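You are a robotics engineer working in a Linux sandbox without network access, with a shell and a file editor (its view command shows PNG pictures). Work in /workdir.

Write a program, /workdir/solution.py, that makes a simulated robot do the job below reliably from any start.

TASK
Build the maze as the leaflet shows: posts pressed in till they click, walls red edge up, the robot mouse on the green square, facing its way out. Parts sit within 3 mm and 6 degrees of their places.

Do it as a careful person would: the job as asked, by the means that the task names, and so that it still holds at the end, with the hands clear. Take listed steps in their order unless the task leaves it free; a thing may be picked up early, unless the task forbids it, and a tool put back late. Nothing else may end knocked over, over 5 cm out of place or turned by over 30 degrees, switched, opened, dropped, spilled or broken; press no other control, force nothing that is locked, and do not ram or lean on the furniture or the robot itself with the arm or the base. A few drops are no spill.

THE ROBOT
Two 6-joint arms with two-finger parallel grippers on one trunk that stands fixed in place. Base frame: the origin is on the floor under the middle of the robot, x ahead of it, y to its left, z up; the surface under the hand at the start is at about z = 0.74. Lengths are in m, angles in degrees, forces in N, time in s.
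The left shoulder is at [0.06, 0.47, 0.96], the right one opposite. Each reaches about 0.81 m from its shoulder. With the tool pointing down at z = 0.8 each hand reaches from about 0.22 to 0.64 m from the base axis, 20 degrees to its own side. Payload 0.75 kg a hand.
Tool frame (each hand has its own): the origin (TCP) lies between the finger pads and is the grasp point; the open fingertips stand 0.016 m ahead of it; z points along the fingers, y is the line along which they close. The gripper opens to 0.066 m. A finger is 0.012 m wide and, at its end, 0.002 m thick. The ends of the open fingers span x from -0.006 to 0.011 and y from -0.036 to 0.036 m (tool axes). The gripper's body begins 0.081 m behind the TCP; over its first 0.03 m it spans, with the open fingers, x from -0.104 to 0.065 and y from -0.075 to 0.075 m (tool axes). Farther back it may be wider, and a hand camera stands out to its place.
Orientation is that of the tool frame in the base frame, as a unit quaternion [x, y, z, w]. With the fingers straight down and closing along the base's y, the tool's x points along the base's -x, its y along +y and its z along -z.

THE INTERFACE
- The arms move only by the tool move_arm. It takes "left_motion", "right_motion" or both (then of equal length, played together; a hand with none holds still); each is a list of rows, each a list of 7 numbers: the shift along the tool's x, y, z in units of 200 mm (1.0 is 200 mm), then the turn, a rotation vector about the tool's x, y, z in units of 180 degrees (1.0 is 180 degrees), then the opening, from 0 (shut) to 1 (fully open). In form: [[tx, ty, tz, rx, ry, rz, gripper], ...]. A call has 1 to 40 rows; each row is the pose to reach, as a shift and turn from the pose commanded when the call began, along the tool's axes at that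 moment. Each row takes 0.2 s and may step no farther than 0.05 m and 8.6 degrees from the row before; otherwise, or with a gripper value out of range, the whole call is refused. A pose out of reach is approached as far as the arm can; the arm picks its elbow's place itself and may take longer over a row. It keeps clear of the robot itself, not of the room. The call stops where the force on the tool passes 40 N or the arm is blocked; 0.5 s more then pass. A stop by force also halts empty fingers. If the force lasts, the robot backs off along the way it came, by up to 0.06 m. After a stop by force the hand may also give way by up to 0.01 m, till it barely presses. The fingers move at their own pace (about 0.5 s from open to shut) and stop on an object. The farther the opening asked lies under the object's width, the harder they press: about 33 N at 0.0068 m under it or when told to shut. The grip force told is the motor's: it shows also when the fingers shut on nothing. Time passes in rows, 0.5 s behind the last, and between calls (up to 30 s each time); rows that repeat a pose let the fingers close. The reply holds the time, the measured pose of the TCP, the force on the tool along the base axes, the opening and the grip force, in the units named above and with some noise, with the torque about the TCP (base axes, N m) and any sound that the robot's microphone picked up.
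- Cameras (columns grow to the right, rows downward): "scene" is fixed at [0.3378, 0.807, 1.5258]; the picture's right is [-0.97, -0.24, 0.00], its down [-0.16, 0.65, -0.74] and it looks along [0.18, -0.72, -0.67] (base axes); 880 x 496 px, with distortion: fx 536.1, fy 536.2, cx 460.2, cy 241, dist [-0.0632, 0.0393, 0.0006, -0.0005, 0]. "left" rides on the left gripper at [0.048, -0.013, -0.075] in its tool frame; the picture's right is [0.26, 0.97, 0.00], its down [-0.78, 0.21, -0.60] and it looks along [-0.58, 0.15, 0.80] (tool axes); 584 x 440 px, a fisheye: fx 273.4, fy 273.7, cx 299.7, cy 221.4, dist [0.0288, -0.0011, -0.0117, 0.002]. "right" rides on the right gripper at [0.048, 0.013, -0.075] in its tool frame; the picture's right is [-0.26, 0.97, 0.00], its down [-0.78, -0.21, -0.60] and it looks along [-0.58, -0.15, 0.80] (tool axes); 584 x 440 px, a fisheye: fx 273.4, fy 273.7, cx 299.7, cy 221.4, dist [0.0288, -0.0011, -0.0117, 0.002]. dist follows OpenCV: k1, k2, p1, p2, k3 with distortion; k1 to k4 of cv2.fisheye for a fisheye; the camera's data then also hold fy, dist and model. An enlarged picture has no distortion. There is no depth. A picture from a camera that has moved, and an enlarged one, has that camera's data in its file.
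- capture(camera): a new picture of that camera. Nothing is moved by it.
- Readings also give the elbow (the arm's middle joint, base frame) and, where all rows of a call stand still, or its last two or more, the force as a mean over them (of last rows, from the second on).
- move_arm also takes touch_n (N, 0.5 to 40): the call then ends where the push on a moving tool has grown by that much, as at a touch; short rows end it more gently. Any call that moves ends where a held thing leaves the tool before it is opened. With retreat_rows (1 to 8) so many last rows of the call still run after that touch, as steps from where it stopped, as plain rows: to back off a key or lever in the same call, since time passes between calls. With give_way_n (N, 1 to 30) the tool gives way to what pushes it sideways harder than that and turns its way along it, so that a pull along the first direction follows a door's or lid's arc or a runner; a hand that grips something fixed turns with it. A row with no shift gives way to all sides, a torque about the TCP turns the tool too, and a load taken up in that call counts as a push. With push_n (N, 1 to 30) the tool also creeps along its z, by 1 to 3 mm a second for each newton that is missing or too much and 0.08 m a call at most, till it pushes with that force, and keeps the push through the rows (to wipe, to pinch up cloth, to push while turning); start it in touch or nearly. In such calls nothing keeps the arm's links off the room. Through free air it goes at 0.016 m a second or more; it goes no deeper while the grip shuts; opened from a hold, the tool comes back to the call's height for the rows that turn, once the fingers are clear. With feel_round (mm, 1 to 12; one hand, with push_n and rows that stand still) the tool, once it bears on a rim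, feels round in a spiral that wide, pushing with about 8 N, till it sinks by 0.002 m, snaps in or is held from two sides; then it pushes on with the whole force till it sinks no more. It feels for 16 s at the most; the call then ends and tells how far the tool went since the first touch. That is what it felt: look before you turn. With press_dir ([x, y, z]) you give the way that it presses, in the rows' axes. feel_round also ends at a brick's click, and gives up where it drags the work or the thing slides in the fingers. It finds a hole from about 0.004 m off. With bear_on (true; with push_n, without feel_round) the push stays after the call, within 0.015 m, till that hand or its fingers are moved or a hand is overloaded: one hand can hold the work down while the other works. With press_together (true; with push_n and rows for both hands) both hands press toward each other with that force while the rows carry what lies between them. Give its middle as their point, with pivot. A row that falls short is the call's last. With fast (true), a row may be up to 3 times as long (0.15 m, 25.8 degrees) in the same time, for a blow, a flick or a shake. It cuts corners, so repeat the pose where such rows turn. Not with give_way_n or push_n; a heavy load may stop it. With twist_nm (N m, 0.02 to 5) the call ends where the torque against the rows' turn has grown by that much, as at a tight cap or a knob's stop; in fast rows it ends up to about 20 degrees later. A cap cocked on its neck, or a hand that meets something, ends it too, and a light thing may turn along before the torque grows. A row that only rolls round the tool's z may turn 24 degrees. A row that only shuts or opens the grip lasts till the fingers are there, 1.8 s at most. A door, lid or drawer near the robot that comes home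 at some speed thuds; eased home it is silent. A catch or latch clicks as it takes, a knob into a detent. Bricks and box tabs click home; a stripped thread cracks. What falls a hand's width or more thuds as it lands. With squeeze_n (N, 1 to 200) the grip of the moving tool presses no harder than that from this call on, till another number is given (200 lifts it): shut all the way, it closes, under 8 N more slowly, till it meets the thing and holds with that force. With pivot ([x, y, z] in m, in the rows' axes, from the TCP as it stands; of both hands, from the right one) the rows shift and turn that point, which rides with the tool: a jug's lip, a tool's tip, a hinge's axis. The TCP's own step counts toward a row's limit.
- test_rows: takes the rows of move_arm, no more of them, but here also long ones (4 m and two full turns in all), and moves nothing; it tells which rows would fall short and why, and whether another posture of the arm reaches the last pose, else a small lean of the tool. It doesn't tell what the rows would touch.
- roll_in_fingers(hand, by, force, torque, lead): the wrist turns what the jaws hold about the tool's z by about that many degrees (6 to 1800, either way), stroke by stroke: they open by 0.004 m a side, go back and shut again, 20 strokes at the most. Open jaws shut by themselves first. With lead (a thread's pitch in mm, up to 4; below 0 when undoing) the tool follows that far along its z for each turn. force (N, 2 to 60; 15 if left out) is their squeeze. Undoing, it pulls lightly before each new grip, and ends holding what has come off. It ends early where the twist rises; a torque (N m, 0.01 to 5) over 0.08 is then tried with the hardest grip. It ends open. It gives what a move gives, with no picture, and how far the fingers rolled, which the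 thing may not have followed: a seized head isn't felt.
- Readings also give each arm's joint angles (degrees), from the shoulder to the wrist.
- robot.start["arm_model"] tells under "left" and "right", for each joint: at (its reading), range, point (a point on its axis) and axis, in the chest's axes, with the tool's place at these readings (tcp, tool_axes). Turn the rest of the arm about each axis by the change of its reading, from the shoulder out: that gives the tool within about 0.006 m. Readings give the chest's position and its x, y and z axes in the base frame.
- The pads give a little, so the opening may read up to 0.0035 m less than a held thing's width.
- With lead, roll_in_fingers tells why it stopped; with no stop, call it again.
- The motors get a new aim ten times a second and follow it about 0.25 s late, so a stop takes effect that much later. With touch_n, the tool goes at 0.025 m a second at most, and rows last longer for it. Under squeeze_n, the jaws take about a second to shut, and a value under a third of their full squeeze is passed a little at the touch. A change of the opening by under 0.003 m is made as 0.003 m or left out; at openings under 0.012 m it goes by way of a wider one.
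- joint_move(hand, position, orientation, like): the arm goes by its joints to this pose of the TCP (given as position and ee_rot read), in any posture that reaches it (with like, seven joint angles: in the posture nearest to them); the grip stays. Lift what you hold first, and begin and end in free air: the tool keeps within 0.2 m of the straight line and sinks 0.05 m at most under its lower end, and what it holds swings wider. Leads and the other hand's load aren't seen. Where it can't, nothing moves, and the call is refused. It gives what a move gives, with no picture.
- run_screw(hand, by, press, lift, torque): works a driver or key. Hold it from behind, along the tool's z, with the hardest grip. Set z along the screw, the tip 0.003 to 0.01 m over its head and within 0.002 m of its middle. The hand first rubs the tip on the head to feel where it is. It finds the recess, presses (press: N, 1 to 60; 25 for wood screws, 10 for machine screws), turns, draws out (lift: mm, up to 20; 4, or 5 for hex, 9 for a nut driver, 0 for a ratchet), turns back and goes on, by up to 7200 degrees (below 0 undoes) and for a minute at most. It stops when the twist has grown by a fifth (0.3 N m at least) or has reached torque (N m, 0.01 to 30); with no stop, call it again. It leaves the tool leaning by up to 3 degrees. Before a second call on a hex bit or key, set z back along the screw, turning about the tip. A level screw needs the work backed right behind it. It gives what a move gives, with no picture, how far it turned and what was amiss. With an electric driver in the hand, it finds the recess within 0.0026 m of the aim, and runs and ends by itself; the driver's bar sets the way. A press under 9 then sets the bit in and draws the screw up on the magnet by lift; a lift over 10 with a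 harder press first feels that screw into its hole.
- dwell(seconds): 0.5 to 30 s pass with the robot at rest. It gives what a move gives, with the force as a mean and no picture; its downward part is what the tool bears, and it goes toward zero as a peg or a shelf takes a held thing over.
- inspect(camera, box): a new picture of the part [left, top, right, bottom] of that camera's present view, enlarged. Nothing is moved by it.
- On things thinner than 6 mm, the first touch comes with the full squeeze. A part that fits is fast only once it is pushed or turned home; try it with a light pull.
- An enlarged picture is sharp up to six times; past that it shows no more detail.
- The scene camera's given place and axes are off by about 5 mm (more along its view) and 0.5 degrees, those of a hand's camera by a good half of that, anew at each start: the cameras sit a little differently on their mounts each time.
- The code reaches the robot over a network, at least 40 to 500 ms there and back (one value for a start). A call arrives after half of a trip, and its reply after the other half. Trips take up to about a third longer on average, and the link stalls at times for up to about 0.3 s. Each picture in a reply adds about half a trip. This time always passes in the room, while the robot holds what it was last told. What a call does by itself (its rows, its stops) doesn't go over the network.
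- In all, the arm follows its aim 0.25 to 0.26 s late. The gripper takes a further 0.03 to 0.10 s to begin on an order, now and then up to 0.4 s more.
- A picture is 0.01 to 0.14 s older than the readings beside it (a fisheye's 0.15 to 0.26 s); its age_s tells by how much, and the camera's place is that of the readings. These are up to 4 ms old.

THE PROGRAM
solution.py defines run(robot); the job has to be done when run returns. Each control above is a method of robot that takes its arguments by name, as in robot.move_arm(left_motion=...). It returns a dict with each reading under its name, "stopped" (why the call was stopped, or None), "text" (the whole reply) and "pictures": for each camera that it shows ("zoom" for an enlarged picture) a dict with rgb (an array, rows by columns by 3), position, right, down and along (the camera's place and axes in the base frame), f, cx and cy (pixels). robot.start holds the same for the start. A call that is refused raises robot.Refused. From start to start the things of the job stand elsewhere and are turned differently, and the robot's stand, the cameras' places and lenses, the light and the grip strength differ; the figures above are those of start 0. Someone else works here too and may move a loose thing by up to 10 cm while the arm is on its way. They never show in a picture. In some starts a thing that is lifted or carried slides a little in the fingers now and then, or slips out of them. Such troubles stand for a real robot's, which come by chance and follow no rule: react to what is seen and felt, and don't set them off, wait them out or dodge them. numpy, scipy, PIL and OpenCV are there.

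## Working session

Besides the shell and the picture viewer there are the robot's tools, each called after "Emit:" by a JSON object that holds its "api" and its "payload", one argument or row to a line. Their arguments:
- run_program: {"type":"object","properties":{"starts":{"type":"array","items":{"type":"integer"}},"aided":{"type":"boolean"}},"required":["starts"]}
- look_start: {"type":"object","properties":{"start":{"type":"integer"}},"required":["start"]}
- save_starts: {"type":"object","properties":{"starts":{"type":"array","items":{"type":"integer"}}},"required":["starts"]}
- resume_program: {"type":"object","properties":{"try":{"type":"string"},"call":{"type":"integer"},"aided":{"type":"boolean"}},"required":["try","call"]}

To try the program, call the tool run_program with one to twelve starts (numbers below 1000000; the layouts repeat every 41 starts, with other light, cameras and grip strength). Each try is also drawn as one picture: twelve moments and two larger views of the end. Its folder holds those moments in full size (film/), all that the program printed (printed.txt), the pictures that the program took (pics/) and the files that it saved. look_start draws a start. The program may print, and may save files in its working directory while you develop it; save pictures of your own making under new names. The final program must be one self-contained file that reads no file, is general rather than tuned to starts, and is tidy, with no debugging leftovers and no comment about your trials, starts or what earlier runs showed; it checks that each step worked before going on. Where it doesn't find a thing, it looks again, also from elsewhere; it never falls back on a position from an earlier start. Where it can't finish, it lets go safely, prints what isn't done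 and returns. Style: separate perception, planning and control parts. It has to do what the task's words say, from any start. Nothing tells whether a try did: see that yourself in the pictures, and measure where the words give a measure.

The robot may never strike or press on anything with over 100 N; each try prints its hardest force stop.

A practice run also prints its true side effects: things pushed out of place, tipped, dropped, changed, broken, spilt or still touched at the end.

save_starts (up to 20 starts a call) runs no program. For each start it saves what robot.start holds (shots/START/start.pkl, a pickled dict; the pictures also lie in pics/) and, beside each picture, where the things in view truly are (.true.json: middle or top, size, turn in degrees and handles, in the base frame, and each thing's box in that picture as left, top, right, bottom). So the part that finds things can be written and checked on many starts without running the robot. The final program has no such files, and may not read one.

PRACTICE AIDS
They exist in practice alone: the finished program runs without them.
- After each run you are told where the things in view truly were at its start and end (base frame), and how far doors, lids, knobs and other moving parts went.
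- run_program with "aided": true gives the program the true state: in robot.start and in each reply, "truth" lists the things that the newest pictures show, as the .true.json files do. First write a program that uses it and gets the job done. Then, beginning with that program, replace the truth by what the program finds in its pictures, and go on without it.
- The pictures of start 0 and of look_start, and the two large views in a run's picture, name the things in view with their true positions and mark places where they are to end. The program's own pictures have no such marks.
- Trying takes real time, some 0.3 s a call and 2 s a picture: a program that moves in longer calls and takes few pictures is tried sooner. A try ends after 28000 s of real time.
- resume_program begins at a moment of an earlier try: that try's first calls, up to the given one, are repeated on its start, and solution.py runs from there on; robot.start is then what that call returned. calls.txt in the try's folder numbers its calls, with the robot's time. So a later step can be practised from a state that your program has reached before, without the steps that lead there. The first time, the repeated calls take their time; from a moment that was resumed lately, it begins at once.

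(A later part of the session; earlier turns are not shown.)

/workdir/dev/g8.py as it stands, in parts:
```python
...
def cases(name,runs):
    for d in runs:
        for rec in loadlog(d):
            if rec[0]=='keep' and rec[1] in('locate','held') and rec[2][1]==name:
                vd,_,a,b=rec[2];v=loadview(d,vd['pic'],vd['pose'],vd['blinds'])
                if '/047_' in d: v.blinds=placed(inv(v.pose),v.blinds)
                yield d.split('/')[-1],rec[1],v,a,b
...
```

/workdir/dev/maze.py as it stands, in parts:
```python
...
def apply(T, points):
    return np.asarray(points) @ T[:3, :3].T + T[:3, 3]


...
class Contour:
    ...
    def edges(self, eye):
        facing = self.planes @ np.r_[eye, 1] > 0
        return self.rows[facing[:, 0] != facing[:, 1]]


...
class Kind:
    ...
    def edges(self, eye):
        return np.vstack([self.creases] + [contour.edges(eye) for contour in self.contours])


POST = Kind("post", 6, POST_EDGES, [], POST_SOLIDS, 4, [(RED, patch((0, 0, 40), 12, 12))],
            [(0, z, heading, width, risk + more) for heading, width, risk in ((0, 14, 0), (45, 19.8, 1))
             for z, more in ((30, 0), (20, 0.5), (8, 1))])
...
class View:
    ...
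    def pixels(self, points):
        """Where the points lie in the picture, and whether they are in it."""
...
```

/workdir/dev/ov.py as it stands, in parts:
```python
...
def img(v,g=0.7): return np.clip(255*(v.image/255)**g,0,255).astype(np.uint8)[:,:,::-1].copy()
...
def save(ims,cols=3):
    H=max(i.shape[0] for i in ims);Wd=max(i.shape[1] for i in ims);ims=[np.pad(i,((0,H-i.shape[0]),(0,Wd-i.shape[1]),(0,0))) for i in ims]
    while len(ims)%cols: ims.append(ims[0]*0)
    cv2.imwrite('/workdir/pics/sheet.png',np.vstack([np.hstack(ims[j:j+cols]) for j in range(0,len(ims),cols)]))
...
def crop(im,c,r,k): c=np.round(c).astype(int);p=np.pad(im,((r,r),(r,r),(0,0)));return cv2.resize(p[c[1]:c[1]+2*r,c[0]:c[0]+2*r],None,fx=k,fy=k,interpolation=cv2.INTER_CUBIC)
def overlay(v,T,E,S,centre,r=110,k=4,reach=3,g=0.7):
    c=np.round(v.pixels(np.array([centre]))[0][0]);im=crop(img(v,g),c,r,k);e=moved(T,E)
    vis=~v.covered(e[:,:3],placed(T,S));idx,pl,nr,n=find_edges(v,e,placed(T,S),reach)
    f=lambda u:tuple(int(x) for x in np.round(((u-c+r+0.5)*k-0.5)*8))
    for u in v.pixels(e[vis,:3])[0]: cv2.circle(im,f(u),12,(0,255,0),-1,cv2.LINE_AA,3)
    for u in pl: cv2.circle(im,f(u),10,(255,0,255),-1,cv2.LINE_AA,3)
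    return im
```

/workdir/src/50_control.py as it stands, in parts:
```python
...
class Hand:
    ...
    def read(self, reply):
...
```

```bash
cd /workdir; cat src/60_job.py; cat dev/hooks.py dev/build.py
```

```text
# ----------------------------------------------------------------------------
# The job
# ----------------------------------------------------------------------------

# Stances of the left hand, as position, heading and lean: high over the table
# in the base frame, and then all around the board.
TABLE_HEIGHT = 0.74
OVERVIEWS = [((.44, .15, 1.0), -45, 25), ((.46, .08, 1.02), -20, 10), ((.38, .2, 1.0), -10, 35),
             ((.48, .25, 1.0), -80, 30)]
CALIBRATION_STANCES = [((-.12, .12, .16), -40, 10), ((-.1, .1, .13), -5, 20), ((-.08, .1, .13), -80, 25),
                       ((-.08, .05, .12), -85, 50), ((-.04, .04, .12), -40, 50), ((-.04, .1, .12), 0, 45),
                       ((-.12, .1, .11), -20, -10), ((-.06, .14, .12), -110, 10), ((-.1, .05, .11), -45, 25)]
LOOKOUTS = [(0, 0.3), (0.15, 0.32), (0.15, -0.29), (0, -0.29), (-0.16, -0.27), (-0.16, 0.3), (-0.22, 0), (0, 0),
            (0.05, 0.45), (0.05, -0.45)]
CLEARING = np.array([-0.21, 0, TABLE])


class Step:
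    """One part's place in the leaflet, and the part that fills it."""

    def __init__(self, kind, where, place):
        self.kind, self.place, self.name = kind, place, f"{kind.name} {where}"
        self.part, self.route, self.done, self.tries = None, None, False, 0

    def met(self, T, slack=0.0):
        """Whether a part at T sits in this place."""
        gap = gap6(T, self.kind.like(self.place.pose, T))
        level = abs(gap[2]) < (3.5 * MM if self.kind is POST else 2 * MM) + slack
        turn = gap[3:5] if self.kind is BEACON else gap[3:]
        return level and np.linalg.norm(gap[:2]) < 1.8 * MM + slack and np.linalg.norm(turn) < 4 * DEG


def leaflet():
    return ([Step(POST, f"at {point}", hole(grid(*point), POST)) for point in POST_HOLES]
            + [Step(WALL, f"from {a} to {b}", slots(wall_place(a, b))) for a, b in WALL_LINES]
            + [Step(BEACON, "on the gold square", hole(grid(*GOLD_CELL), BEACON)),
               Step(MOUSE, "on the green square", Place(pose(grid(*GREEN_CELL) - 0.5 * MM * EX)))])


class Builder:
    """Carries out the leaflet's steps and checks each of them."""

    def __init__(self, robot):
        self.robot, self.scene, self.steps = robot, Scene(), leaflet()
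        self.hands = left, right = [Hand(robot, name) for name in ("left", "right")]
        left.other, right.other = right, left
        self.meetings = meeting_poses([(-0.16, 0, 0.1)])

    # Getting ready

    def prepare(self):
        for hand in self.hands:
            hand.jump(hand.chain.forward(hand.home)[0])
        for hand in self.hands:
            self.find_bearings(hand)
            self.calibrate(hand)
            self.park(hand)
        self.scene.fixtures.append(box((-400, 215), (-700, 700), (0, 855)).at(self.hands[0].model.base))

    def find_bearings(self, hand):
        """Look for the board from high above the table."""
        for stance in OVERVIEWS:
            hand.travel([hand.solve(hand.stance(*stance))[0]], rest=3)
            view = hand.picture()
            fit = find_board(view, TABLE_HEIGHT)
            trace('first', fit and (fit.agree, fit.seen))  # dbg
            if fit:
                base = upright((0, 0, 0), yaw_of(fit.pose @ inv(view.told)))
                base[:3, 3] = fit.pose[:3, 3] - (base @ view.told)[:3, 3]
                hand.model.restart(base)
                hand.model.add(hand.q, fit)
                return
        raise Trouble(f"the {hand.name} hand's camera does not find the maze base")

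    def calibrate(self, hand):
        """Learn the arm's errors by looking at the board from many sides."""
        for stance in 2 * CALIBRATION_STANCES:
            self.go(hand, hand.solve(hand.stance(*stance))[0], rest=3)
            whole, fit = hand.picture(), None
            for whole.pose in scattered(whole.pose, np.repeat([3 * MM, 1 * DEG], 3), 5):
                fit = better(fit, register([whole], RIM_SOLIDS, 0.02, 0.1, (16, 10, 6, 3)))
            middle = hand.picture(apply(hand.tool, PINCH))
            whole.pose = middle.pose = fit.pose
            fit = register([whole, middle], RIM_SOLIDS, 0.02, 0.1, (4, 3))
            trace('cal', fit.agree, fit.seen, gap6(fit.pose, hand.model.camera(hand.q))[:3] / MM)  # dbg
            if fit.convinces(0.6, 150):
                hand.model.add(hand.q, fit)
            if len(hand.model.sightings) > len(CALIBRATION_STANCES):
                m = hand.model; trace('calib', m.offsets / DEG, m.values[6:9] / MM, m.values[9:12] / DEG, log6(inv(m.base))[:3] / MM, log6(inv(m.base))[3:] / DEG)  # dbg
                return
        raise Trouble(f"the {hand.name} hand's camera does not see the maze base well enough")

    # Moving about

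    def load(self, hand):
        return next((part for part in self.scene.parts if part.hand is hand), None)

    def obstacles(self, hand):
        other = hand.other
        near = other.shape.solids(other.tool, other.opening) if other.model.sightings else []
        return self.scene.solids(self.load(hand)) + near

    def way(self, hand, q):
        part = self.load(hand)
        return way_there(hand, q, self.obstacles(hand), apply(part.held, part.kind.points) if part else None)

    def go(self, hand, q, rest=0):
        hand.travel(self.way(hand, q), rest=rest)

    def reach(self, hand, tool, rest=0):
        """Go to a pose, ending with an onward move."""
        q = hand.model.inverse(tool[None])[0]
        if not np.isfinite(q).all():
            raise Trouble(f"the {hand.name} hand does not reach so far")
        q = np.clip(q, hand.low, hand.high)
        hand.travel(self.way(hand, q - ONWARD) + [q], rest=rest)

    def hover(self, hand, tool, height, rest=3):
        """Go to where the way down to a pose begins."""
        inward = -(3 * MM + SLANT * height) * hand.bearings(tool[:3, 3])[0]
        self.reach(hand, pose(inward) @ raised(tool, height), rest)

    def park(self, hand):
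        if np.abs(hand.q - hand.home).max() > 10 * DEG:
            self.go(hand, hand.home)

    # Looking

    def look_at(self, point, distance, heading=None):
        """Bring a free hand's camera over the point.  Returns that hand, if one gets there."""
        for hand in sorted(self.hands, key=lambda hand: -hand.side * point[1]):
            if not self.load(hand):
                self.park(hand.other)
                q = way_to_see(hand, point, distance, self.obstacles(hand), heading)
                if q is not None:
                    hand.opening = FULL_OPENING
                    self.go(hand, q, rest=3)
                    return hand
        return None

    def survey(self):
        """Look over the table until every part is accounted for, first where it was last."""
        last = [tuple(part.pose[:2, 3]) for part in self.scene.missing() if part.pose is not None]
        spots = sorted(last + LOOKOUTS, key=lambda spot: min((np.hypot(*np.subtract(spot, p)) for p in last), default=0))
        for heading, spot in itertools.product((None, 1, -1), spots):
            if not self.scene.missing():
                return
            point = np.r_[spot, 0.0]
            hand = self.look_at(point, 0.26, heading)
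            trace('survey', spot, heading, hand and hand.name)  # dbg
            if hand:
                self.scene.discover(hand.picture(point), point)
        if self.scene.missing():
            raise Hopeless(f"a {self.scene.missing()[0].kind.name} is nowhere to be seen")

    def orient(self, hand, view):
        """Correct where the hand is by the board's edges in its picture."""
        fit = register([view], self.scene.solids(), 1.5 * MM, 0.4 * DEG, (8, 5, 3))
        self.note = ('board', fit.agree, fit.seen, gap6(fit.pose, view.pose)[:3] / MM)  # dbg
        if fit.convinces(0.5, 40):
            hand.model.add(hand.q, fit)
            view.pose = hand.model.camera(hand.q)

    def locate(self, hand, part, spread):
        """See anew where a part is that the hand is about to take."""
        kind = part.kind
        view = hand.picture(apply(part.pose, kind.middle), 140 if kind is WALL else 90)
        if part.hand:
            view.blinds += part.hand.shape.solids(inv(view.pose) @ part.hand.tool, part.hand.width)
        fit = refit_part(kind, view, part.pose, spread, self.scene.solids(part))
        keep('locate', (vdump(view), kind.name, part.pose, fit.pose))  # dbg
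        trace('locate', kind.name, fit.agree, fit.seen, fit.pose[:3, 3] / MM, 'moved', gap6(fit.pose, part.pose) / [MM, MM, MM, DEG, DEG, DEG], true_gap(self.robot, kind, fit.pose))  # dbg
        if fit.convinces():
            part.pose = fit.pose
        return fit.convinces()

    def examine(self, hand, part):
        """See how the part sits in the fingers, and where the hand is over the board."""
        if hand.width < 0.5 * part.width:
            raise Trouble(f"the {part.kind.name} has slipped out of the {hand.name} hand")
        view = hand.picture((apply(hand.tool, PINCH) + apply(hand.tool @ part.held, np.zeros(3))) / 2)
        fit = held_part(part.kind, view, hand.model.mount, part.held)
        keep('held', (vdump(view), part.kind.name, hand.tool @ part.held, hand.tool @ fit.pose))  # dbg
        slip = gap6(fit.pose, part.held) / [MM, MM, MM, DEG, DEG, DEG]  # dbg
        if fit.convinces():
            part.held = fit.pose
        self.orient(hand, view)
        part.pose = hand.tool @ part.held
        trace('examine', fit.agree, fit.seen, 'slip', slip, *self.note, 'at', part.pose[:3, 3] / MM, true_gap(self.robot, part.kind, part.pose))  # dbg
        return fit.convinces()

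    def check(self, hand, part):
        """See where a part that was let go has come to rest."""
        kind = part.kind
        view = hand.picture(apply(part.pose, kind.middle), 140)
        self.orient(hand, view)
        solids = self.scene.solids(part)
        fit = fit_part(kind, view, scattered(part.pose, 0.3 * RESTING, 8), RESTING, solids, 4 * MM)
        if not fit.convinces(0.8):
            fit = better(fit, refit_part(kind, view, part.pose, ASKEW, solids))
        keep('check', (vdump(view), kind.name, part.pose, fit.pose))  # dbg
        trace('check', kind.name, fit.agree, fit.seen, fit.pose[:3, 3] / MM, 'moved', gap6(fit.pose, part.pose) / [MM, MM, MM, DEG, DEG, DEG], true_gap(self.robot, kind, fit.pose))  # dbg
        if not fit.convinces(0.45 if apart(fit.pose, part.pose)[0] < 4 * MM else 0.62):
            part.lose()
            raise Trouble(f"the {kind.name} is not where it was put")
        part.pose = fit.pose

    # Handling

    def take(self, hand, part, tool, opening, grasp, width):
        """Pick up a part that stands or lies somewhere."""
        self.park(hand.other)
        hand.opening = opening
        expected, planned = part.pose, inv(part.pose) @ tool
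        top = apply(part.pose, part.kind.points)[:, 2].max()
        height = top + 20 * MM + abs(tool[2, 1]) * opening / 2 - apply(tool, PINCH)[2]
        self.hover(hand, tool, height)
        if not self.locate(hand, part, RESTING):
            part.lose()
            raise Trouble(f"the {part.kind.name} is no longer there")
        if (apart(part.pose, expected) > [9 * MM, 9 * DEG]).any():
            raise Trouble(f"the {part.kind.name} has been moved")
        tool = part.pose @ planned
        if apart(tool, hand.tool)[1] > 2.5 * DEG:
            self.hover(hand, tool, height, rest=1)
        hand.descend(PINCH, apply(tool, PINCH), 1 * MM)
        self.clasp(hand, part, grasp, width)
        hand.draw(PINCH, [5 * MM, 13 * MM] if part.kind.pegged else [10 * MM])
        hand.glide(raised(hand.tool, 35 * MM), rest=2)
        self.examine(hand, part)

    def clasp(self, hand, part, grasp, width):
        tool = hand.tool  # dbg
        hand.grip(0.0)
        trace('clasp', hand.width / MM, width / MM, hand.force, gap6(hand.tool, tool)[:3] / MM)  # dbg
        if hand.width < 0.5 * width:
            raise Trouble(f"the {hand.name} hand missed the {part.kind.name}")
        part.hand, part.held, part.width = hand, inv(grasp), width

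    def put(self, hand, part, place, stop, opening):
        """Lower the part into its place and let go."""
        foot = -part.kind.peg * EZ
        end, axis = apply(stop, foot), stop[:3, 2]
        depth = place.pose[2, 3] + place.entry - stop[2, 3]
        mouth = end + depth * axis
        out, side, _ = hand.bearings(mouth)
        self.park(hand.other)
        before, hand.clicked = part.held, False
        for aside in np.array([0, 0, 1, -1, 0, 2, -2]) * MM:
            self.hover(hand, pose(depth * axis - 3 * MM * out) @ stop @ inv(part.held), 15 * MM)
            seen = self.examine(hand, part)
            if (apart(part.held, before) > [4 * MM, 5 * DEG]).any():
                raise Trouble(f"the {part.kind.name} has slid in the fingers")
            trace(' twist', gap6(stop, part.pose)[3:] / DEG)  # dbg
            if not seen or apart(stop, part.pose)[1] > 2 * DEG:
                continue
            point = apply(part.held, foot)
            if not place.entry:
                hand.descend(point, mouth + 1 * MM * EZ, 0.6 * MM)
                break
            hand.descend(point, mouth - 3 * MM * out + aside * side + 1 * MM * EZ, 0.7 * MM)
            if hand.feel_in(point, mouth + aside * side) and hand.sink(point, end[2], 8 * MM) < 4 * MM:
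                break
            hand.draw(point, np.arange(5 * MM, mouth[2] + 9 * MM - apply(hand.tool, point)[2], 7 * MM))
        else:
            raise Trouble(f"the {part.kind.name} does not go in")
        hand.grip(opening)
        trace('release')  # dbg
        part.hand, part.pose, part.clicked = None, part.kind.like(place.pose, stop), hand.clicked and part.kind is POST
        hand.draw(PINCH, [12 * MM])
        hand.glide(raised(hand.tool, 30 * MM), rest=3)
        self.check(hand, part)

    def press(self, part, strongest):
        """Press on a part's top with the shut fingertips, harder and harder until it clicks."""
        top = apply(part.pose, HEIGHT * EZ)
        hand, tool = way_to_press(self.hands, top, self.scene.solids(part))
        self.park(hand.other)
        hand.opening, hand.clicked = 0.0, False
        self.hover(hand, tool, 15 * MM, rest=1)
        hand.descend(FINGERTIP, top + 1.5 * MM * EZ, 1 * MM)
        hand.sink(FINGERTIP, top[2] - 1.5 * MM, 3 * MM)
        q = hand.q
        trace(' touch', (apply(hand.tool, FINGERTIP) - top) / MM, hand.force)  # dbg
        for force in range(6, strongest + 1, 5):
            if hand.clicked or hand.force[2] > 32:
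                break
            hand.push(FINGERTIP, -force * EZ, q)
            trace(' push', force, (apply(hand.tool, FINGERTIP) - top) / MM, hand.force, hand.clicked)  # dbg
        part.clicked = hand.clicked
        hand.push(FINGERTIP, -1 * EZ, q)
        hand.glide(raised(hand.tool, 30 * MM), rest=0 if part.clicked else 3)
        if not part.clicked:
            self.check(hand, part)

    def hand_over(self, giver, part, T, grasp, width):
        taker = giver.other
        self.park(taker)
        self.reach(giver, T @ inv(part.held), rest=3)
        before = part.held
        if not self.examine(giver, part) or (apart(part.held, before) > [4 * MM, 5 * DEG]).any():
            raise Trouble(f"the {part.kind.name} has slid in the fingers")
        taker.opening = width + 2 * GAP
        self.reach(taker, part.pose @ grasp @ pose(-HOVER * EZ), rest=3)
        if not self.locate(taker, part, ASKEW):
            raise Trouble(f"the {taker.name} hand does not see the {part.kind.name}")
        tool = part.pose @ grasp
        if apart(tool, taker.tool)[1] > 2.5 * DEG:
            self.reach(taker, tool @ pose(-HOVER * EZ))
        opening = part.width + 2 * GAP
        try:
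            for back, across in ((25 * MM, 2 * MM), (12 * MM, 1.5 * MM), (0, 1.2 * MM)):
                taker.settle(PINCH, apply(tool, PINCH) - back * tool[:3, 2], across + 0.1 * back)
            self.clasp(taker, part, grasp, width)
            giver.grip(opening)
        finally:
            empty = part.hand.other
            empty.glide(empty.tool @ pose(-HOVER * EZ))
        self.park(giver)
        self.examine(taker, part)

    def recover(self):
        """After a trouble, note what has slipped away and lift the hands clear."""
        reply = self.robot.dwell(seconds=1)
        for hand in self.hands:
            hand.read(reply)
            part = self.load(hand)
            if part and hand.width < 0.5 * part.width:
                part.lose()
            if apply(hand.tool, PINCH)[2] < HEIGHT + 15 * MM:
                hand.draw(PINCH, [6 * MM, 14 * MM])
                hand.glide(raised(hand.tool, 40 * MM))

    def let_go(self):
        """Lay down whatever is still held, in front of the board, and clear the hands."""
        for hand in self.hands:
            part = self.load(hand)
            if part:
                self.park(hand.other)
                points = np.vstack([apply(hand.tool @ part.held, part.kind.points), apply(hand.tool, hand.shape.points)])
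                lowest = points[points[:, 2].argmin()]
                tool = pose(CLEARING + 3 * MM * EZ - lowest) @ hand.tool
                self.hover(hand, tool, HOVER)
                hand.descend(PINCH, apply(tool, PINCH), 2 * MM)
                hand.grip(part.width + 2 * GAP)
                part.lose()
                hand.glide(raised(hand.tool, 60 * MM))
        for hand in self.hands:
            self.park(hand)

    # The leaflet's steps

    def relays(self, step):
        """Where the step's part may be set down on its way."""
        if step.kind is POST:
            return [other.place for other in self.steps if other.kind is POST and not other.part and other is not step]
        if step.kind is BEACON:
            return []
        return [Place(upright(CLEARING, yaw * DEG)) for yaw in range(0, 360 // len(step.kind.twins), 15)]

    def fetch(self, step):
        """Choose a part for the step, a hand and a grasp, and pick the part up."""
        kind, taken = step.kind, [other.part for other in self.steps]
        step.route = Route(self.hands, kind, step.place, self.relays(step), self.meetings, self.scene.solids(step.part))
        spares = [step.part] if step.part else [p for p in self.scene.parts if p.kind is kind and p not in taken]
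        pairs = [(hand, spare) for spare in spares for hand in self.hands]
        choices = [(hand, ways_to_take(hand, kind, spare.pose, self.scene.solids(spare), not kind.pegged))
                   for hand, spare in pairs]
        n, k = step.route.pick(choices)
        (hand, part), options = pairs[n], choices[n][1]
        step.part, part.pose, step.route.solids = part, options.parts[k], self.scene.solids(part)
        trace('== TAKE', kind.name, part.pose[:3, 3] / MM, describe(hand, options.tools[k]), apply(kind.grasps[k], PINCH) / MM, 'skew', np.linalg.norm(gap6(options.tools[k], part.pose @ kind.grasps[k])[3:]) / DEG, 'cost', options.costs[k])  # dbg
        self.take(hand, part, options.tools[k], options.openings[k], kind.grasps[k], kind.widths[k])
        checkpoint(self, 'taken')  # dbg

    def carry(self, step):
        """Take the part that is held one leg further: to its place, a relay or the other hand."""
        part = step.part
        hand, grasp = part.hand, inv(part.held)
        cost, place, stop, opening = step.route.put(hand, grasp, part.width)
        if np.isfinite(cost):
            trace('== PUT', part.kind.name, 'goal' if place is step.place else 'relay', stop[:3, 3] / MM, describe(hand, stop @ grasp), 'cost', cost)  # dbg
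            self.put(hand, part, place, stop, opening)
            return
        for depth in (1, 2):
            cost, T, new, width = step.route.handover(hand, grasp, part.width, depth)
            if np.isfinite(cost):
                trace('== HANDOVER', cost, describe(hand, T @ grasp), describe(hand.other, T @ new))  # dbg
                self.hand_over(hand, part, T, new, width)
                return
        raise Hopeless(f"the {part.kind.name} cannot be brought to its place as it is held")

    def advance(self, step):
        """Do the next thing that the step needs."""
        self.survey()
        part = step.part
        if not part:
            self.fetch(step)
        elif part.hand:
            self.carry(step)
        elif part.clicked:
            # A post that has clicked stays, even if it was only set down on its way.
            filled = min(self.steps, key=lambda other: apart(other.place.pose, part.pose)[0])
            step.part, filled.part, filled.done = None, part, True
        elif not step.met(part.pose, 0.4 * MM * step.tries):
            step.tries += step.met(part.pose, 3 * MM) and step.tries < 3
            self.fetch(step)
        elif step.kind is POST and step.tries < 3:
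            step.tries += 1
            self.press(part, 36)
        else:
            step.done = True

    def install(self, step):
        """Work at the step until it is done, with a limit to moves and to troubles."""
        troubles = 0
        for _ in range(40):
            try:
                self.advance(step)
            except Trouble as trouble:
                trace('TROUBLE', trouble)  # dbg
                print(f"{step.name}: {trouble}")
                self.recover()
                checkpoint(self, 'recovered')  # dbg
                troubles += 1
            if step.done:
                return
            if troubles > 12:
                break
        raise Hopeless(f"the {step.name} does not get into place")

    def review(self):
        """Look the finished maze over, and undo the steps whose parts are not in place."""
        unseen = list(self.steps)
        while unseen:
            step = unseen[0]
            hand = self.look_at(step.place.pose[:3, 3], 0.22)
            if not hand:
                raise Hopeless(f"no hand gets a view of the {step.name}")
            view = hand.picture(step.place.pose[:3, 3])
            self.orient(hand, view)
            for other in list(unseen):
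                part = other.part
                fit = fit_part(part.kind, view, scattered(part.pose, 0.2 * RESTING, 4), RESTING, self.scene.solids(part), 3 * MM)
                trace('review', other.name, fit.agree, fit.seen, gap6(fit.pose, other.kind.like(other.place.pose, fit.pose)) / [MM, MM, MM, DEG, DEG, DEG])  # dbg
                if fit.convinces(0.45 if other is step else 0.62, 20) and other.met(fit.pose, 1.2 * MM):
                    unseen.remove(other)
                elif other is step:
                    unseen.remove(other)
                    step.done = False
                    part.lose()

    def build(self):
        for _ in range(3):
            for step in self.steps:
                if not step.done:
                    self.install(step)
                    checkpoint(self, 'built')  # dbg
            self.review()
            if all(step.done for step in self.steps):
                return


def run(robot):
    builder = Builder(robot)
    try:
        builder.prepare()
        checkpoint(builder, 'prepared')  # dbg
        builder.build()
    except (Trouble, Hopeless, robot.Refused) as reason:
        print(f"Giving up: {reason}")
    try:
        builder.let_go()
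    except (Trouble, robot.Refused) as reason:
        print(f"The hands could not be cleared: {reason}")
    undone = [step.name for step in builder.steps if not step.done]
    print("Not done: " + ", ".join(undone) if undone else "The maze is built.")
import pickle, os, time
np.set_printoptions(suppress=True,precision=2,linewidth=200)
_S={'f':None,'n':0,'pic':0,'t':None,'clock':0}
def trace(*a):
    if _S['t'] is None: return
    print(f"[{_S['n']} p{_S['pic']}]",*[f'{x:.2f}' if isinstance(x,float) else x for x in a],file=_S['t'],flush=True)
def keep(name,obj):
    if _S['f']: pickle.dump(('keep',name,obj),_S['f']);_S['f'].flush()
def vdump(v):
    return dict(pic=v.pic,pose=v.pose,blinds=[b.corners for b in v.blinds])
_vi=View.__init__
def _vi2(s,p): _vi(s,p);s.pic=p.get('n')
View.__init__=_vi2
class Log:
    def __init__(s,robot):
        s.r=robot;s.start=robot.start;s.Refused=robot.Refused;_S['f']=open('log.pkl','wb');_S['t']=open('trace.txt','w');s.put('start',{},robot.start)
    def put(s,name,kw,r):
        d=dict(r)
        for k,v in d.get('pictures',{}).items():
            if name!='start': _S['pic']+=1
            v['n']=_S['pic']
        if 'pictures' in d: d['pictures']={k:{a:b for a,b in v.items() if a!='rgb'} for k,v in d['pictures'].items()}
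        pickle.dump((name,kw,d),_S['f']);_S['f'].flush()
        if 'truth' in r: s.truth=r['truth']
        if name!='start':
            ex=[l for l in r.get('text','').split('\n') if not l.startswith(('clock','left_','right_','chest','left joints','right joints')) and 'times; it has' not in l and l.strip()]
            if name in('capture',): ex=[]
            if ex or r.get('stopped'): trace('TEXT',name,r.get('stopped'),ex)
    def __getattr__(s,name):
        def f(**kw):
            r=getattr(s.r,name)(**kw);_S['n']+=1;s.put(name,kw,r);return r
        return f
def loadlog(d):
    out=[]
    with open(d+'/log.pkl','rb') as f:
        while True:
            try: out.append(pickle.load(f))
            except EOFError: return out
def picfiles(d):
    import glob
    return [None]+[f for f in sorted(glob.glob(d+'/pics/*.png'),key=lambda f:int(f.split('/')[-1].split('_')[0])) if not f.split('/')[-1].startswith('000_')]
def loadview(d,n,T=None,blinds=()):
    import json
    f=picfiles(d)[n];p=json.load(open(f[:-4]+'.json'));p['rgb']=cv2.imread(f)[:,:,::-1].copy();p['n']=n;v=View(p)
    if T is not None: v.pose=T
    v.blinds=[Solid(b) for b in blinds]
    return v
def stash(name,hands,extra=None):
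    out={}
    for h in hands:
        d={k:v for k,v in h.__dict__.items() if k not in('robot','reply','chain','model','friction','lens')}
        m=dict(h.model.__dict__);m.pop('chain');m['sightings']=[(q,f.__dict__) for q,f in m['sightings']]
        out[h.name]=(d,h.chain.__dict__,m,h.friction.__dict__,h.lens.__dict__)
    pickle.dump((out,extra),open(f'/workdir/dev/state_{name}.pkl','wb'));print('stash',name,'at call',_S['n'])
def unstash(name,robot):
    out,extra=pickle.load(open(f'/workdir/dev/state_{name}.pkl','rb'));hs=[]
    def mk(c,d): o=c.__new__(c);o.__dict__.update(d);return o
    for n in('left','right'):
        d,c,m,f,l=out[n];h=mk(Hand,d);h.robot=robot;h.chain=mk(Chain,c);h.friction=mk(Friction,f);h.lens=mk(Lens,l)
        h.model=mk(Calibration,m);h.model.chain=h.chain;h.model.sightings=[(q,mk(Fit,f)) for q,f in m['sightings']];hs.append(h)
    return hs[0],hs[1],extra

def describe(h,T):
    q=h.model.inverse(T[None])[0]/DEG;z=T[:3,2]
    return f"{h.name[0]} lean {np.degrees(np.arctan2(-T[2,0],-T[2,2])):.0f} hd {np.degrees(np.arctan2(z[1],z[0])):.0f} roll {np.degrees(np.arcsin(T[2,1])):.0f} J2 {q[1]:.0f} J4 {q[3]:.0f} J5 {q[4]:.0f}"
_NAMES={'post':'maze post','wall':'maze wall','beacon':'goal beacon','mouse':'robot mouse'}
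def true_gap(robot,kind,T):
    c=[t for t in getattr(robot,'__dict__',{}).get('truth',[]) if t['name']==_NAMES[kind.name]]
    if not c: return ''
    m=apply(T,kind.middle)+[0.56,0,0.752];t=min(c,key=lambda t:np.linalg.norm(t['centre']-m))
    return f"TRUE d {np.round((t['centre']-m)/MM,1)} dyaw {wrap(t['yaw']*DEG+(kind.name=='mouse')*90*DEG-yaw_of(T),2*np.pi/len(kind.twins))/DEG:.1f} tilt {t['tilt']}/{tilt_of(T)/DEG:.1f}"
import io,copyreg
class _P(pickle.Pickler):
    def persistent_id(s,o):
        if isinstance(o,Log): return ('robot',)
        if isinstance(o,Kind): return ('kind',o.name)
        if isinstance(o,type) and globals().get(o.__name__) is o and o.__module__==Log.__module__: return ('class',o.__name__)
def checkpoint(b,tag):
    for h in b.hands: h.reply=None
    n=_S['n']+_S.get('base',0)
    with open(f'state_{n}.pkl','wb') as f: _P(f).dump((n,b))
    trace('CHECKPOINT',tag,n)
def restore(robot,path):
    class U(pickle.Unpickler):
        def persistent_load(s,p):
            if p[0]=='robot': return robot
            if p[0]=='kind': return next(k for k in KINDS if k.name==p[1])
            return globals()[p[1]]
    n,b=U(open(path,'rb')).load();_S['base']=n
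    for h in b.hands:
        h.shape=Shape(h.side)
        if not hasattr(h.friction,'offset'): h.friction=Friction(h.chain)
    return b
import sys,glob,re
# build.py final | dev | testfile
src=''.join(open(f).read() for f in sorted(glob.glob('/workdir/src/[0-9]*.py')))
mode=sys.argv[1]
open('/workdir/dev/maze.py','w').write(src+'\n'+open('/workdir/dev/hooks.py').read())
if mode=='final':
    src=''.join(l for l in src.splitlines(True) if not l.rstrip().endswith('# dbg'))
else:
    src+='\n'+open('/workdir/dev/hooks.py').read()
    if mode!='dev': src+='\n'+open(mode).read()
    src+='\n_run=run\ndef run(robot):\n    _run(Log(robot))\n'
open('/workdir/solution.py','w').write(src)
```

```bash
cd /workdir; grep -n -A60 '^\[189 p57\] == PUT' runs/051_start9/trace.txt | cut -c1-220 | head -90; ls runs/051_start9 | head -30
```

```text
163:[189 p57] == PUT post goal [-45.  -90.    1.5] l lean 40 hd -46 roll -0 J2 65 J4 -8 J5 33 cost 2.47
164-[191 p58] examine 64 167 slip [-5.64  0.13  9.92  6.92 -0.28  6.74] board 155 170 [0.3  0.17 0.23] at [-50.91 -85.3   27.99] TRUE d [ 2.9 -1.8 -1.5] dyaw -32.7 tilt 3/0.3
165-[191 p58]  twist [ 0.28 -0.01  0.27]
166-[193 p59] examine 63 171 slip [-1.69  2.48  6.33 -4.13  3.23 -6.03] board 156 167 [-0.16  0.13 -0.17] at [-48.95 -84.22  27.3 ] TRUE d [ 3.  -1.9 -1.8] dyaw -32.2 tilt 3/0.4
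167-[193 p59]  twist [ 0.28  0.27 -0.21]
168-[195 p60] examine 66 176 slip [-2.27 -2.83 -0.89 -2.87 -5.62 -3.06] board 152 166 [0.29 0.31 0.33] at [-49.97 -84.35  26.2 ] TRUE d [ 3.  -1.7 -1.7] dyaw -32.0 tilt 3/0.4
169-[195 p60]  twist [0.33 0.16 0.01]
170-[197 p61] examine 70 176 slip [ 4.73 -0.87 -1.38  3.48 13.56 -0.39] board 143 153 [ 0.11 -0.32 -0.6 ] at [-50.76 -82.52  22.49] TRUE d [ 2.8 -1.5 -1. ] dyaw -32.0 tilt 3/0.1
171-[197 p61]  twist [-0.03  0.06  0.02]
172-[199 p62] examine 65 173 slip [ 0.88 -0.42 -0.73  2.23  2.69  1.05] board 151 165 [0.04 0.11 0.27] at [-49.68 -84.51  25.96] TRUE d [ 2.7 -1.6 -1.5] dyaw -32.1 tilt 3/0.4
173-[199 p62]  twist [ 0.39  0.08 -0.09]
174-[201 p63] examine 66 172 slip [-6.18  0.42 11.01  6.91  0.34  6.88] board 154 162 [-0.02  0.08 -0.09] at [-48.67 -83.97  26.22] TRUE d [ 2.7 -2.  -1.7] dyaw -32.2 tilt 3/0.1
175-[201 p63]  twist [-0.01  0.07 -0.21]
176-[203 p64] examine 65 171 slip [-1.67  2.53  6.38 -4.18  3.51 -5.97] board 151 163 [0.12 0.22 0.11] at [-49.11 -86.23  25.65] TRUE d [ 3.1 -1.8 -1.1] dyaw -33.0 tilt 3/0.3
177-[203 p64]  twist [ 0.31 -0.13 -0.01]
178-[203 p64] TROUBLE the post does not go in
179-[205 p64]    draw [-2.29 -0.   -0.48] [-5.7  5.4 -2.2]
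180-[206 p64]    draw [-2.71  1.24  7.91] [ 0.3 -1.  -4.9]
181-[207 p64] CHECKPOINT recovered 207
182-[207 p64] == PUT post goal [-45.  -90.    1.5] l lean 40 hd -46 roll -0 J2 65 J4 -8 J5 33 cost 2.47
183-[209 p65] examine 64 172 slip [-6.24  0.53 11.19  6.83  0.57  6.98] board 147 161 [-0.03  0.2   0.04] at [-49.88 -82.21  25.2 ] TRUE d [ 2.9 -1.8 -1.7] dyaw -32.2 tilt 3/0.0
184-[209 p65]  twist [-0.03  0.02 -0.24]
185-[211 p66] examine 65 171 slip [-1.61  2.57  6.22 -4.28  3.07 -5.83] board 152 162 [-0.21 -0.06  0.13] at [-48.66 -84.2   25.55] TRUE d [ 2.7 -1.9 -1. ] dyaw -32.3 tilt 3/0.3
186-[211 p66]  twist [ 0.29  0.18 -0.29]
187-[213 p67] examine 64 169 slip [-6.21  0.51 11.05  6.79  0.26  6.99] board 152 165 [0.29 0.39 0.4 ] at [-47.78 -83.98  26.47] TRUE d [ 2.9 -2.  -1. ] dyaw -32.3 tilt 3/0.4
188-[213 p67]  twist [ 0.01  0.36 -0.31]
189-[215 p68] examine 65 171 slip [-2.83 -2.28  2.59 -3.43 -8.18 -3.04] board 147 154 [-0.09 -0.24 -0.73] at [-49.77 -82.89  23.3 ] TRUE d [ 2.8 -2.1 -1.8] dyaw -32.2 tilt 3/0.2
190-[215 p68]  twist [-0.03  0.15 -0.25]
191-[217 p69] examine 68 168 slip [-6.37  0.57 11.3   6.63  0.09  6.8 ] board 153 168 [-0.03  0.1   0.36] at [-50.45 -84.06  28.59] TRUE d [ 3.4 -2.  -1.1] dyaw -32.3 tilt 3/0.3
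192-[217 p69]  twist [ 0.24 -0.16 -0.3 ]
193-[219 p70] examine 63 172 slip [-2.36 -2.33  2.55 -3.32 -6.61 -3.29] board 158 170 [0.01 0.06 0.26] at [-49.24 -85.54  27.9 ] TRUE d [ 3.3 -1.5 -1.4] dyaw -33.0 tilt 3/0.3
194-[219 p70]  twist [ 0.28  0.15 -0.  ]
195-[221 p71] examine 64 173 slip [ 0.09 -0.1  -1.16  1.97  4.76  0.67] board 148 157 [ 0.11  0.1  -0.15] at [-49.77 -83.81  23.94] TRUE d [ 2.8 -2.2 -1.4] dyaw -32.9 tilt 3/0.2
196-[221 p71]  twist [-0.12  0.2   0.13]
197-[221 p71] TROUBLE the post does not go in
198-[223 p71]    draw [0.51 0.08 4.96] [-6.8  8.4 -1.1]
199-[224 p71]    draw [ 0.79 -0.21 14.48] [-2.5  3.1 -3.7]
200-[225 p71] CHECKPOINT recovered 225
201-[225 p71] == PUT post goal [-45.  -90.    1.5] l lean 40 hd -46 roll -0 J2 65 J4 -8 J5 33 cost 2.47
202-[227 p72] examine 64 172 slip [0.45 0.17 2.64 1.92 3.   0.37] board 148 160 [-0.06  0.13  0.07] at [-49.78 -83.46  26.64] TRUE d [ 2.7 -1.5 -1.1] dyaw -33.3 tilt 3/0.1
203-[227 p72]  twist [ 0.01 -0.11 -0.28]
204-[229 p73] examine 64 169 slip [-6.45  0.65 11.32  6.59 -0.09  7.03] board 151 164 [ 0.   -0.06  0.11] at [-49.9  -84.68  25.73] TRUE d [ 2.9 -1.4 -1.2] dyaw -32.8 tilt 3/0.3
205-[229 p73]  twist [0.34 0.07 0.19]
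206-[231 p74] examine 61 169 slip [-3.31 -2.09  3.14 -3.63 -8.73 -3.13] board 154 166 [0.29 0.26 0.53] at [-48.86 -84.51  27.22] TRUE d [ 2.8 -1.5 -1.7] dyaw -33.0 tilt 3/0.1
207-[231 p74]  twist [ 0.06 -0.09 -0.02]
208-[233 p75] examine 60 159 slip [-8.54 -4.21 14.88 10.53  4.63 10.51] board 151 162 [-0.22  0.15 -0.04] at [-47.88 -83.6   26.73] TRUE d [ 2.9 -1.4 -1.2] dyaw -33.2 tilt 3/0.3
209-[233 p75]  twist [ 0.07  0.25 -0.19]
210-[235 p76] examine 66 172 slip [ 0.47  0.06 -0.06  1.7   2.64  1.08] board 142 152 [-0.03  0.08 -0.03] at [-50.29 -82.04  22.63] TRUE d [ 3.3 -2.  -1.1] dyaw -33.2 tilt 3/0.1
211-[235 p76]  twist [ 0.04 -0.1  -0.2 ]
212-[237 p77] examine 63 171 slip [-2.62 -2.58 -0.92 -3.1  -6.23 -2.8 ] board 148 159 [0.05 0.2  0.24] at [-48.88 -82.97  25.62] TRUE d [ 2.9 -2.1 -1.1] dyaw -33.2 tilt 3/0.3
213-[237 p77]  twist [ 0.18  0.22 -0.21]
214-[239 p78] examine 64 171 slip [-0.83  0.15 -0.49  1.79  3.22  0.82] board 152 160 [-0.01  0.11  0.05] at [-48.56 -82.75  26.03] TRUE d [ 2.7 -1.2 -1.5] dyaw -33.1 tilt 3/0.4
215-[239 p78]  twist [-0.01  0.36 -0.09]
216-[239 p78] TROUBLE the post does not go in
217-[241 p78]    draw [ 0.05 -0.19  5.63] [-6.2  8.8 -0.3]
218-[242 p78]    draw [-0.65 -0.25 12.04] [ 1.  -1.  -4.5]
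219-[243 p78] CHECKPOINT recovered 243
220-[243 p78] == PUT post goal [-45.  -90.    1.5] l lean 40 hd -46 roll -0 J2 65 J4 -8 J5 33 cost 2.47
221-[245 p79] examine 63 166 slip [-4.93  0.08  8.89  6.9  -0.4   7.07] board 151 166 [-0.05  0.16  0.37] at [-49.44 -82.48  26.88] TRUE d [ 3.5 -1.6 -1.4] dyaw -33.4 tilt 3/0.2
222-[245 p79]  twist [ 0.12  0.14 -0.37]
223-[247 p80] examine 62 171 slip [-1.61  2.64  6.27 -4.19  3.29 -5.92] board 153 168 [-0.02 -0.08  0.17] at [-49.24 -83.59  27.76] TRUE d [ 3.3 -1.4 -1.3] dyaw -33.0 tilt 3/0.3
calls.txt
film
film.png
log.pkl
pics
printed.txt
solution.py
state_118.pkl
state_140.pkl
state_152.pkl
state_177.pkl
state_189.pkl
state_207.pkl
state_225.pkl
state_243.pkl
state_261.pkl
state_279.pkl
state_297.pkl
state_312.pkl
state_327.pkl
state_342.pkl
state_357.pkl
state_375.pkl
state_393.pkl
state_411.pkl
state_62.pkl
state_86.pkl
trace.txt
```

```bash
cd /workdir; cat dev/ov.py dev/g8.py dev/scan.py dev/show.sh dev/lay.py; ls dev
```

```text
import sys;sys.path.insert(0,'/workdir/dev')
from maze import *
import glob
def rundir(n): return sorted(glob.glob(f'/workdir/runs/{int(n):03d}_*'))[0]
def views_of(d,hands):
    "all hand views with calibrated pose"
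    lg=loadlog(d);pf=picfiles(d);out=[];last=None
    n=sum(1 for x in lg if x[0] in('capture','inspect'));off=len(pf)-1-n;k=0
    for name,kw,r in lg:
        if name in('capture','inspect'):
            k+=1;v=loadview(d,k+off);v.cam=kw['camera'];v.last=last
            if v.cam in hands:
                h=hands[v.cam];q=np.radians(last[f'{v.cam}_joint angles'])[JOINTS]
                q=h.chain.angles(v.told@inv(h.model.told_mount),q,0.03*DEG);v.pose=h.model.camera(q);v.tool=h.model.tool(q);v.q=q
            out.append(v)
        elif name!='keep' and 'left_position' in r: last=r
    return out
def poly(im,v,pts,col=(0,255,0),closed=True):
    uv=v.pixels(np.array(pts))[0];cv2.polylines(im,[np.round(uv*8).astype(np.int32)],closed,col,1,cv2.LINE_AA,3)
def img(v,g=0.7): return np.clip(255*(v.image/255)**g,0,255).astype(np.uint8)[:,:,::-1].copy()
def dots(im,v,pts,col=(0,255,0)):
    for u in v.pixels(np.array(pts))[0]: cv2.circle(im,tuple(int(x) for x in np.round(u*8)),8,col,-1,cv2.LINE_AA,3)
def save(ims,cols=3):
    H=max(i.shape[0] for i in ims);Wd=max(i.shape[1] for i in ims);ims=[np.pad(i,((0,H-i.shape[0]),(0,Wd-i.shape[1]),(0,0))) for i in ims]
    while len(ims)%cols: ims.append(ims[0]*0)
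    cv2.imwrite('/workdir/pics/sheet.png',np.vstack([np.hstack(ims[j:j+cols]) for j in range(0,len(ims),cols)]))
exec(open('/workdir/dev/util.py').read())
def crop(im,c,r,k): c=np.round(c).astype(int);p=np.pad(im,((r,r),(r,r),(0,0)));return cv2.resize(p[c[1]:c[1]+2*r,c[0]:c[0]+2*r],None,fx=k,fy=k,interpolation=cv2.INTER_CUBIC)
def overlay(v,T,E,S,centre,r=110,k=4,reach=3,g=0.7):
    c=np.round(v.pixels(np.array([centre]))[0][0]);im=crop(img(v,g),c,r,k);e=moved(T,E)
    vis=~v.covered(e[:,:3],placed(T,S));idx,pl,nr,n=find_edges(v,e,placed(T,S),reach)
    f=lambda u:tuple(int(x) for x in np.round(((u-c+r+0.5)*k-0.5)*8))
    for u in v.pixels(e[vis,:3])[0]: cv2.circle(im,f(u),12,(0,255,0),-1,cv2.LINE_AA,3)
    for u in pl: cv2.circle(im,f(u),10,(255,0,255),-1,cv2.LINE_AA,3)
    return im
exec(open('/workdir/dev/ov.py').read())
import maze
def cases(name,runs):
    for d in runs:
        for rec in loadlog(d):
            if rec[0]=='keep' and rec[1] in('locate','held') and rec[2][1]==name:
                vd,_,a,b=rec[2];v=loadview(d,vd['pic'],vd['pose'],vd['blinds'])
                if '/047_' in d: v.blinds=placed(inv(v.pose),v.blinds)
                yield d.split('/')[-1],rec[1],v,a,b
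if __name__=='__main__':
    ims=[];R=[f'/workdir/runs/047_start{s}' for s in(1,3,4,6)]
    for kind in(MOUSE,BEACON):
      for d,what,v,a,b in cases(kind.name,R):
        if what=='locate' and np.abs(b[:2,3]).max()<0.14 and b[2,3]<0.01:
            S=Scene().solids()
            f=fit_part(kind,v,[b],RESTING,S,2*MM);print(d,what,f.agree,f.seen)
            ims.append(overlay(v,f.pose,kind.edges(apply(inv(f.pose),v.pose[:3,3])),kind.solids,apply(b,kind.middle),r=200,k=1,g=0.8))
    save(ims,4)
import sys,re,glob,numpy as np
for d in sorted(glob.glob(f'/workdir/runs/{int(sys.argv[1]):03d}_*'),key=lambda d:int(d.split('start')[1])):
    L=open(d+'/trace.txt').read().split('\n');print('=====',d.split('/')[-1],len(L),L[-2][:60])
    for l in L:
        show=False
        m=re.search(r'locate (\w+) (\d+) (\d+) \[(.*?)\] moved \[(.*?)\]',l)
        if m:
            g=np.array(m[5].split(),float);show=np.abs(g[:3]).max()>3.5 or abs(g[5])>6 or int(m[2])<0.62*int(m[3])
        m=re.search(r'examine (\d+) (\d+) slip \[(.*?)\] board (\d+) (\d+)',l)
        if m:
            g=np.array(m[3].split(),float);show=np.abs(g[:3]).max()>4.5 or np.abs(g[3:]).max()>6 or int(m[1])<0.6*int(m[2])
        if 'TEXT' in l and not('snap' in l or 'click' in l): show=True
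        if 'TROUBLE' in l: show=True
        if show: print(l[:230])
#!/bin/bash
# show.sh RUNNUMBER NPICS [COLS SIZE]
d=$(ls -d /workdir/runs/$1_* | head -1)
cut -c1-260 $d/trace.txt | tail -${LINES_MAX:-70}
if [ "$2" -gt 0 ]; then python3 /workdir/dev/sheet.py $d ${3:-3} ${4:-500} $(ls $d/pics/*.png | xargs -n1 basename | cut -d_ -f1 | sort -n | tail -$2); fi
exec(open('/workdir/dev/ov.py').read())
import json
def truth_of(s):
    out=[]
    for c in('scene','left','right'):
        d=json.load(open(f'/workdir/shots/{s}/pics/000_{c}.true.json'))
        for t in (d if isinstance(d,list) else d['things']):
            if not any(o['name']==t['name'] and np.allclose(o['centre'],t['centre'],atol=.003) for o in out): out.append(t)
    return out
if __name__=='__main__':
  for s in range(20):
    T=truth_of(s)
    print(s,' '.join(f"({t['centre'][0]*1000:.0f},{t['centre'][1]*1000:.0f},{t['yaw']:.0f})" for t in sorted(T,key=lambda t:(t['name'],t['centre'][0])) if t['name'] in('maze wall','robot mouse','leaflet')),[t['size'] for t in T if t['name']=='leaflet'])
  class Rb: pass
  L,R,_=unstash('cal0',Rb())
  for h in(L,R): print(h.chain.low/DEG,h.chain.high/DEG,h.low/DEG,h.high/DEG,h.q/DEG)
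__pycache__
a2.py
a3.py
a4.py
build.py
cal.pkl
common.py
e1.py
e10.py
e11.py
e12.py
e13.py
e14.py
e15.py
e2.py
e3.py
e4.py
e5.py
e6.py
e7.py
e8.py
e9.py
eng.py
f1.py
f2.py
f3.py
g1.py
g2.py
g3.py
g4.py
g5.py
g6.py
g7.py
g8.py
hooks.py
kit.py
lay.py
leaf.py
m1.py
m2.py
m3.py
m4.py
m5.py
m6.py
m7.py
maze.py
mont.py
o0.txt
o1.txt
ov.py
p1.py
p2.py
p3.py
scan.py
sheet.py
show.sh
src_047
state_cal0.pkl
state_mouse.pkl
state_post0.pkl
state_post1.pkl
state_post2.pkl
state_wall0.pkl
t1.py
t2.py
t3.py
t4.py
t5.py
t6.py
t7.py
t8.py
t9.py
util.py
v1.py
```

```bash
cd /workdir; sed -n 150,164p runs/051_start9/trace.txt | cut -c1-240; cat > dev/h1.py <<'E'
exec(open('/workdir/dev/g8.py').read().split("if __name__")[0])
ims=[]
for d,what,v,a,b in cases('post',['/workdir/runs/051_start9']):
    if v.pic in(56,57,58):
        ims.append(overlay(v,a,POST.edges(0),POST.solids,apply(a,POST.middle),r=220,k=1,g=0.8))
        ims.append(crop(img(v,0.8),v.pixels(apply(a,POST.middle)[None])[0][0],220,1))
save(ims,4)
E
python3 dev/h1.py
```

```text
[177 p55] CHECKPOINT built 177
[177 p55] == TAKE post [-55.2 275.3   0. ] l lean 40 hd 45 roll 0 J2 39 J4 -52 J5 54 [ 0.  0. 30.] skew 0.00 cost 1.48
[180 p56] locate post 173 177 [-55.53 275.23   0.06] moved [-0.33 -0.07  0.06  0.23 -0.2   0.21] TRUE d [ 0.6 -0.2  0.4] dyaw -0.0 tilt 0/0.3
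[180 p56]    from [-9.22  1.41 29.4 ]
[181 p56]    down 13.20 [-1.35 -0.94 13.14]
[182 p56]    down 5.10 [ 0.15 -1.09  5.57]
[183 p56]    down 1.05 [ 1.06 -1.17  2.78]
[184 p56]    down 0.00 [ 0.53 -0.8   0.3 ]
[185 p56] clasp 18.40 19.80 [-5.65  3.95  3.16] [ 0.71  0.01 -0.99]
[186 p56]    draw [-1.05  0.02  2.45] [ 4.6 -5.5 -6. ]
[187 p56]    draw [-1.65  0.73 10.72] [ 4.1 -4.2 -6. ]
[189 p57] examine 170 190 slip [-0.28 -0.09 -0.21 -0.53 -0.26  0.07] board 0 0 [ 0. -0.  0.] at [-57.28 277.    44.96] TRUE d [ 0.1  0.3 -0.5] dyaw 0.4 tilt 1/1.3
[189 p57] CHECKPOINT taken 189
[189 p57] == PUT post goal [-45.  -90.    1.5] l lean 40 hd -46 roll -0 J2 65 J4 -8 J5 33 cost 2.47
[191 p58] examine 64 167 slip [-5.64  0.13  9.92  6.92 -0.28  6.74] board 155 170 [0.3  0.17 0.23] at [-50.91 -85.3   27.99] TRUE d [ 2.9 -1.8 -1.5] dyaw -32.7 tilt 3/0.3
```

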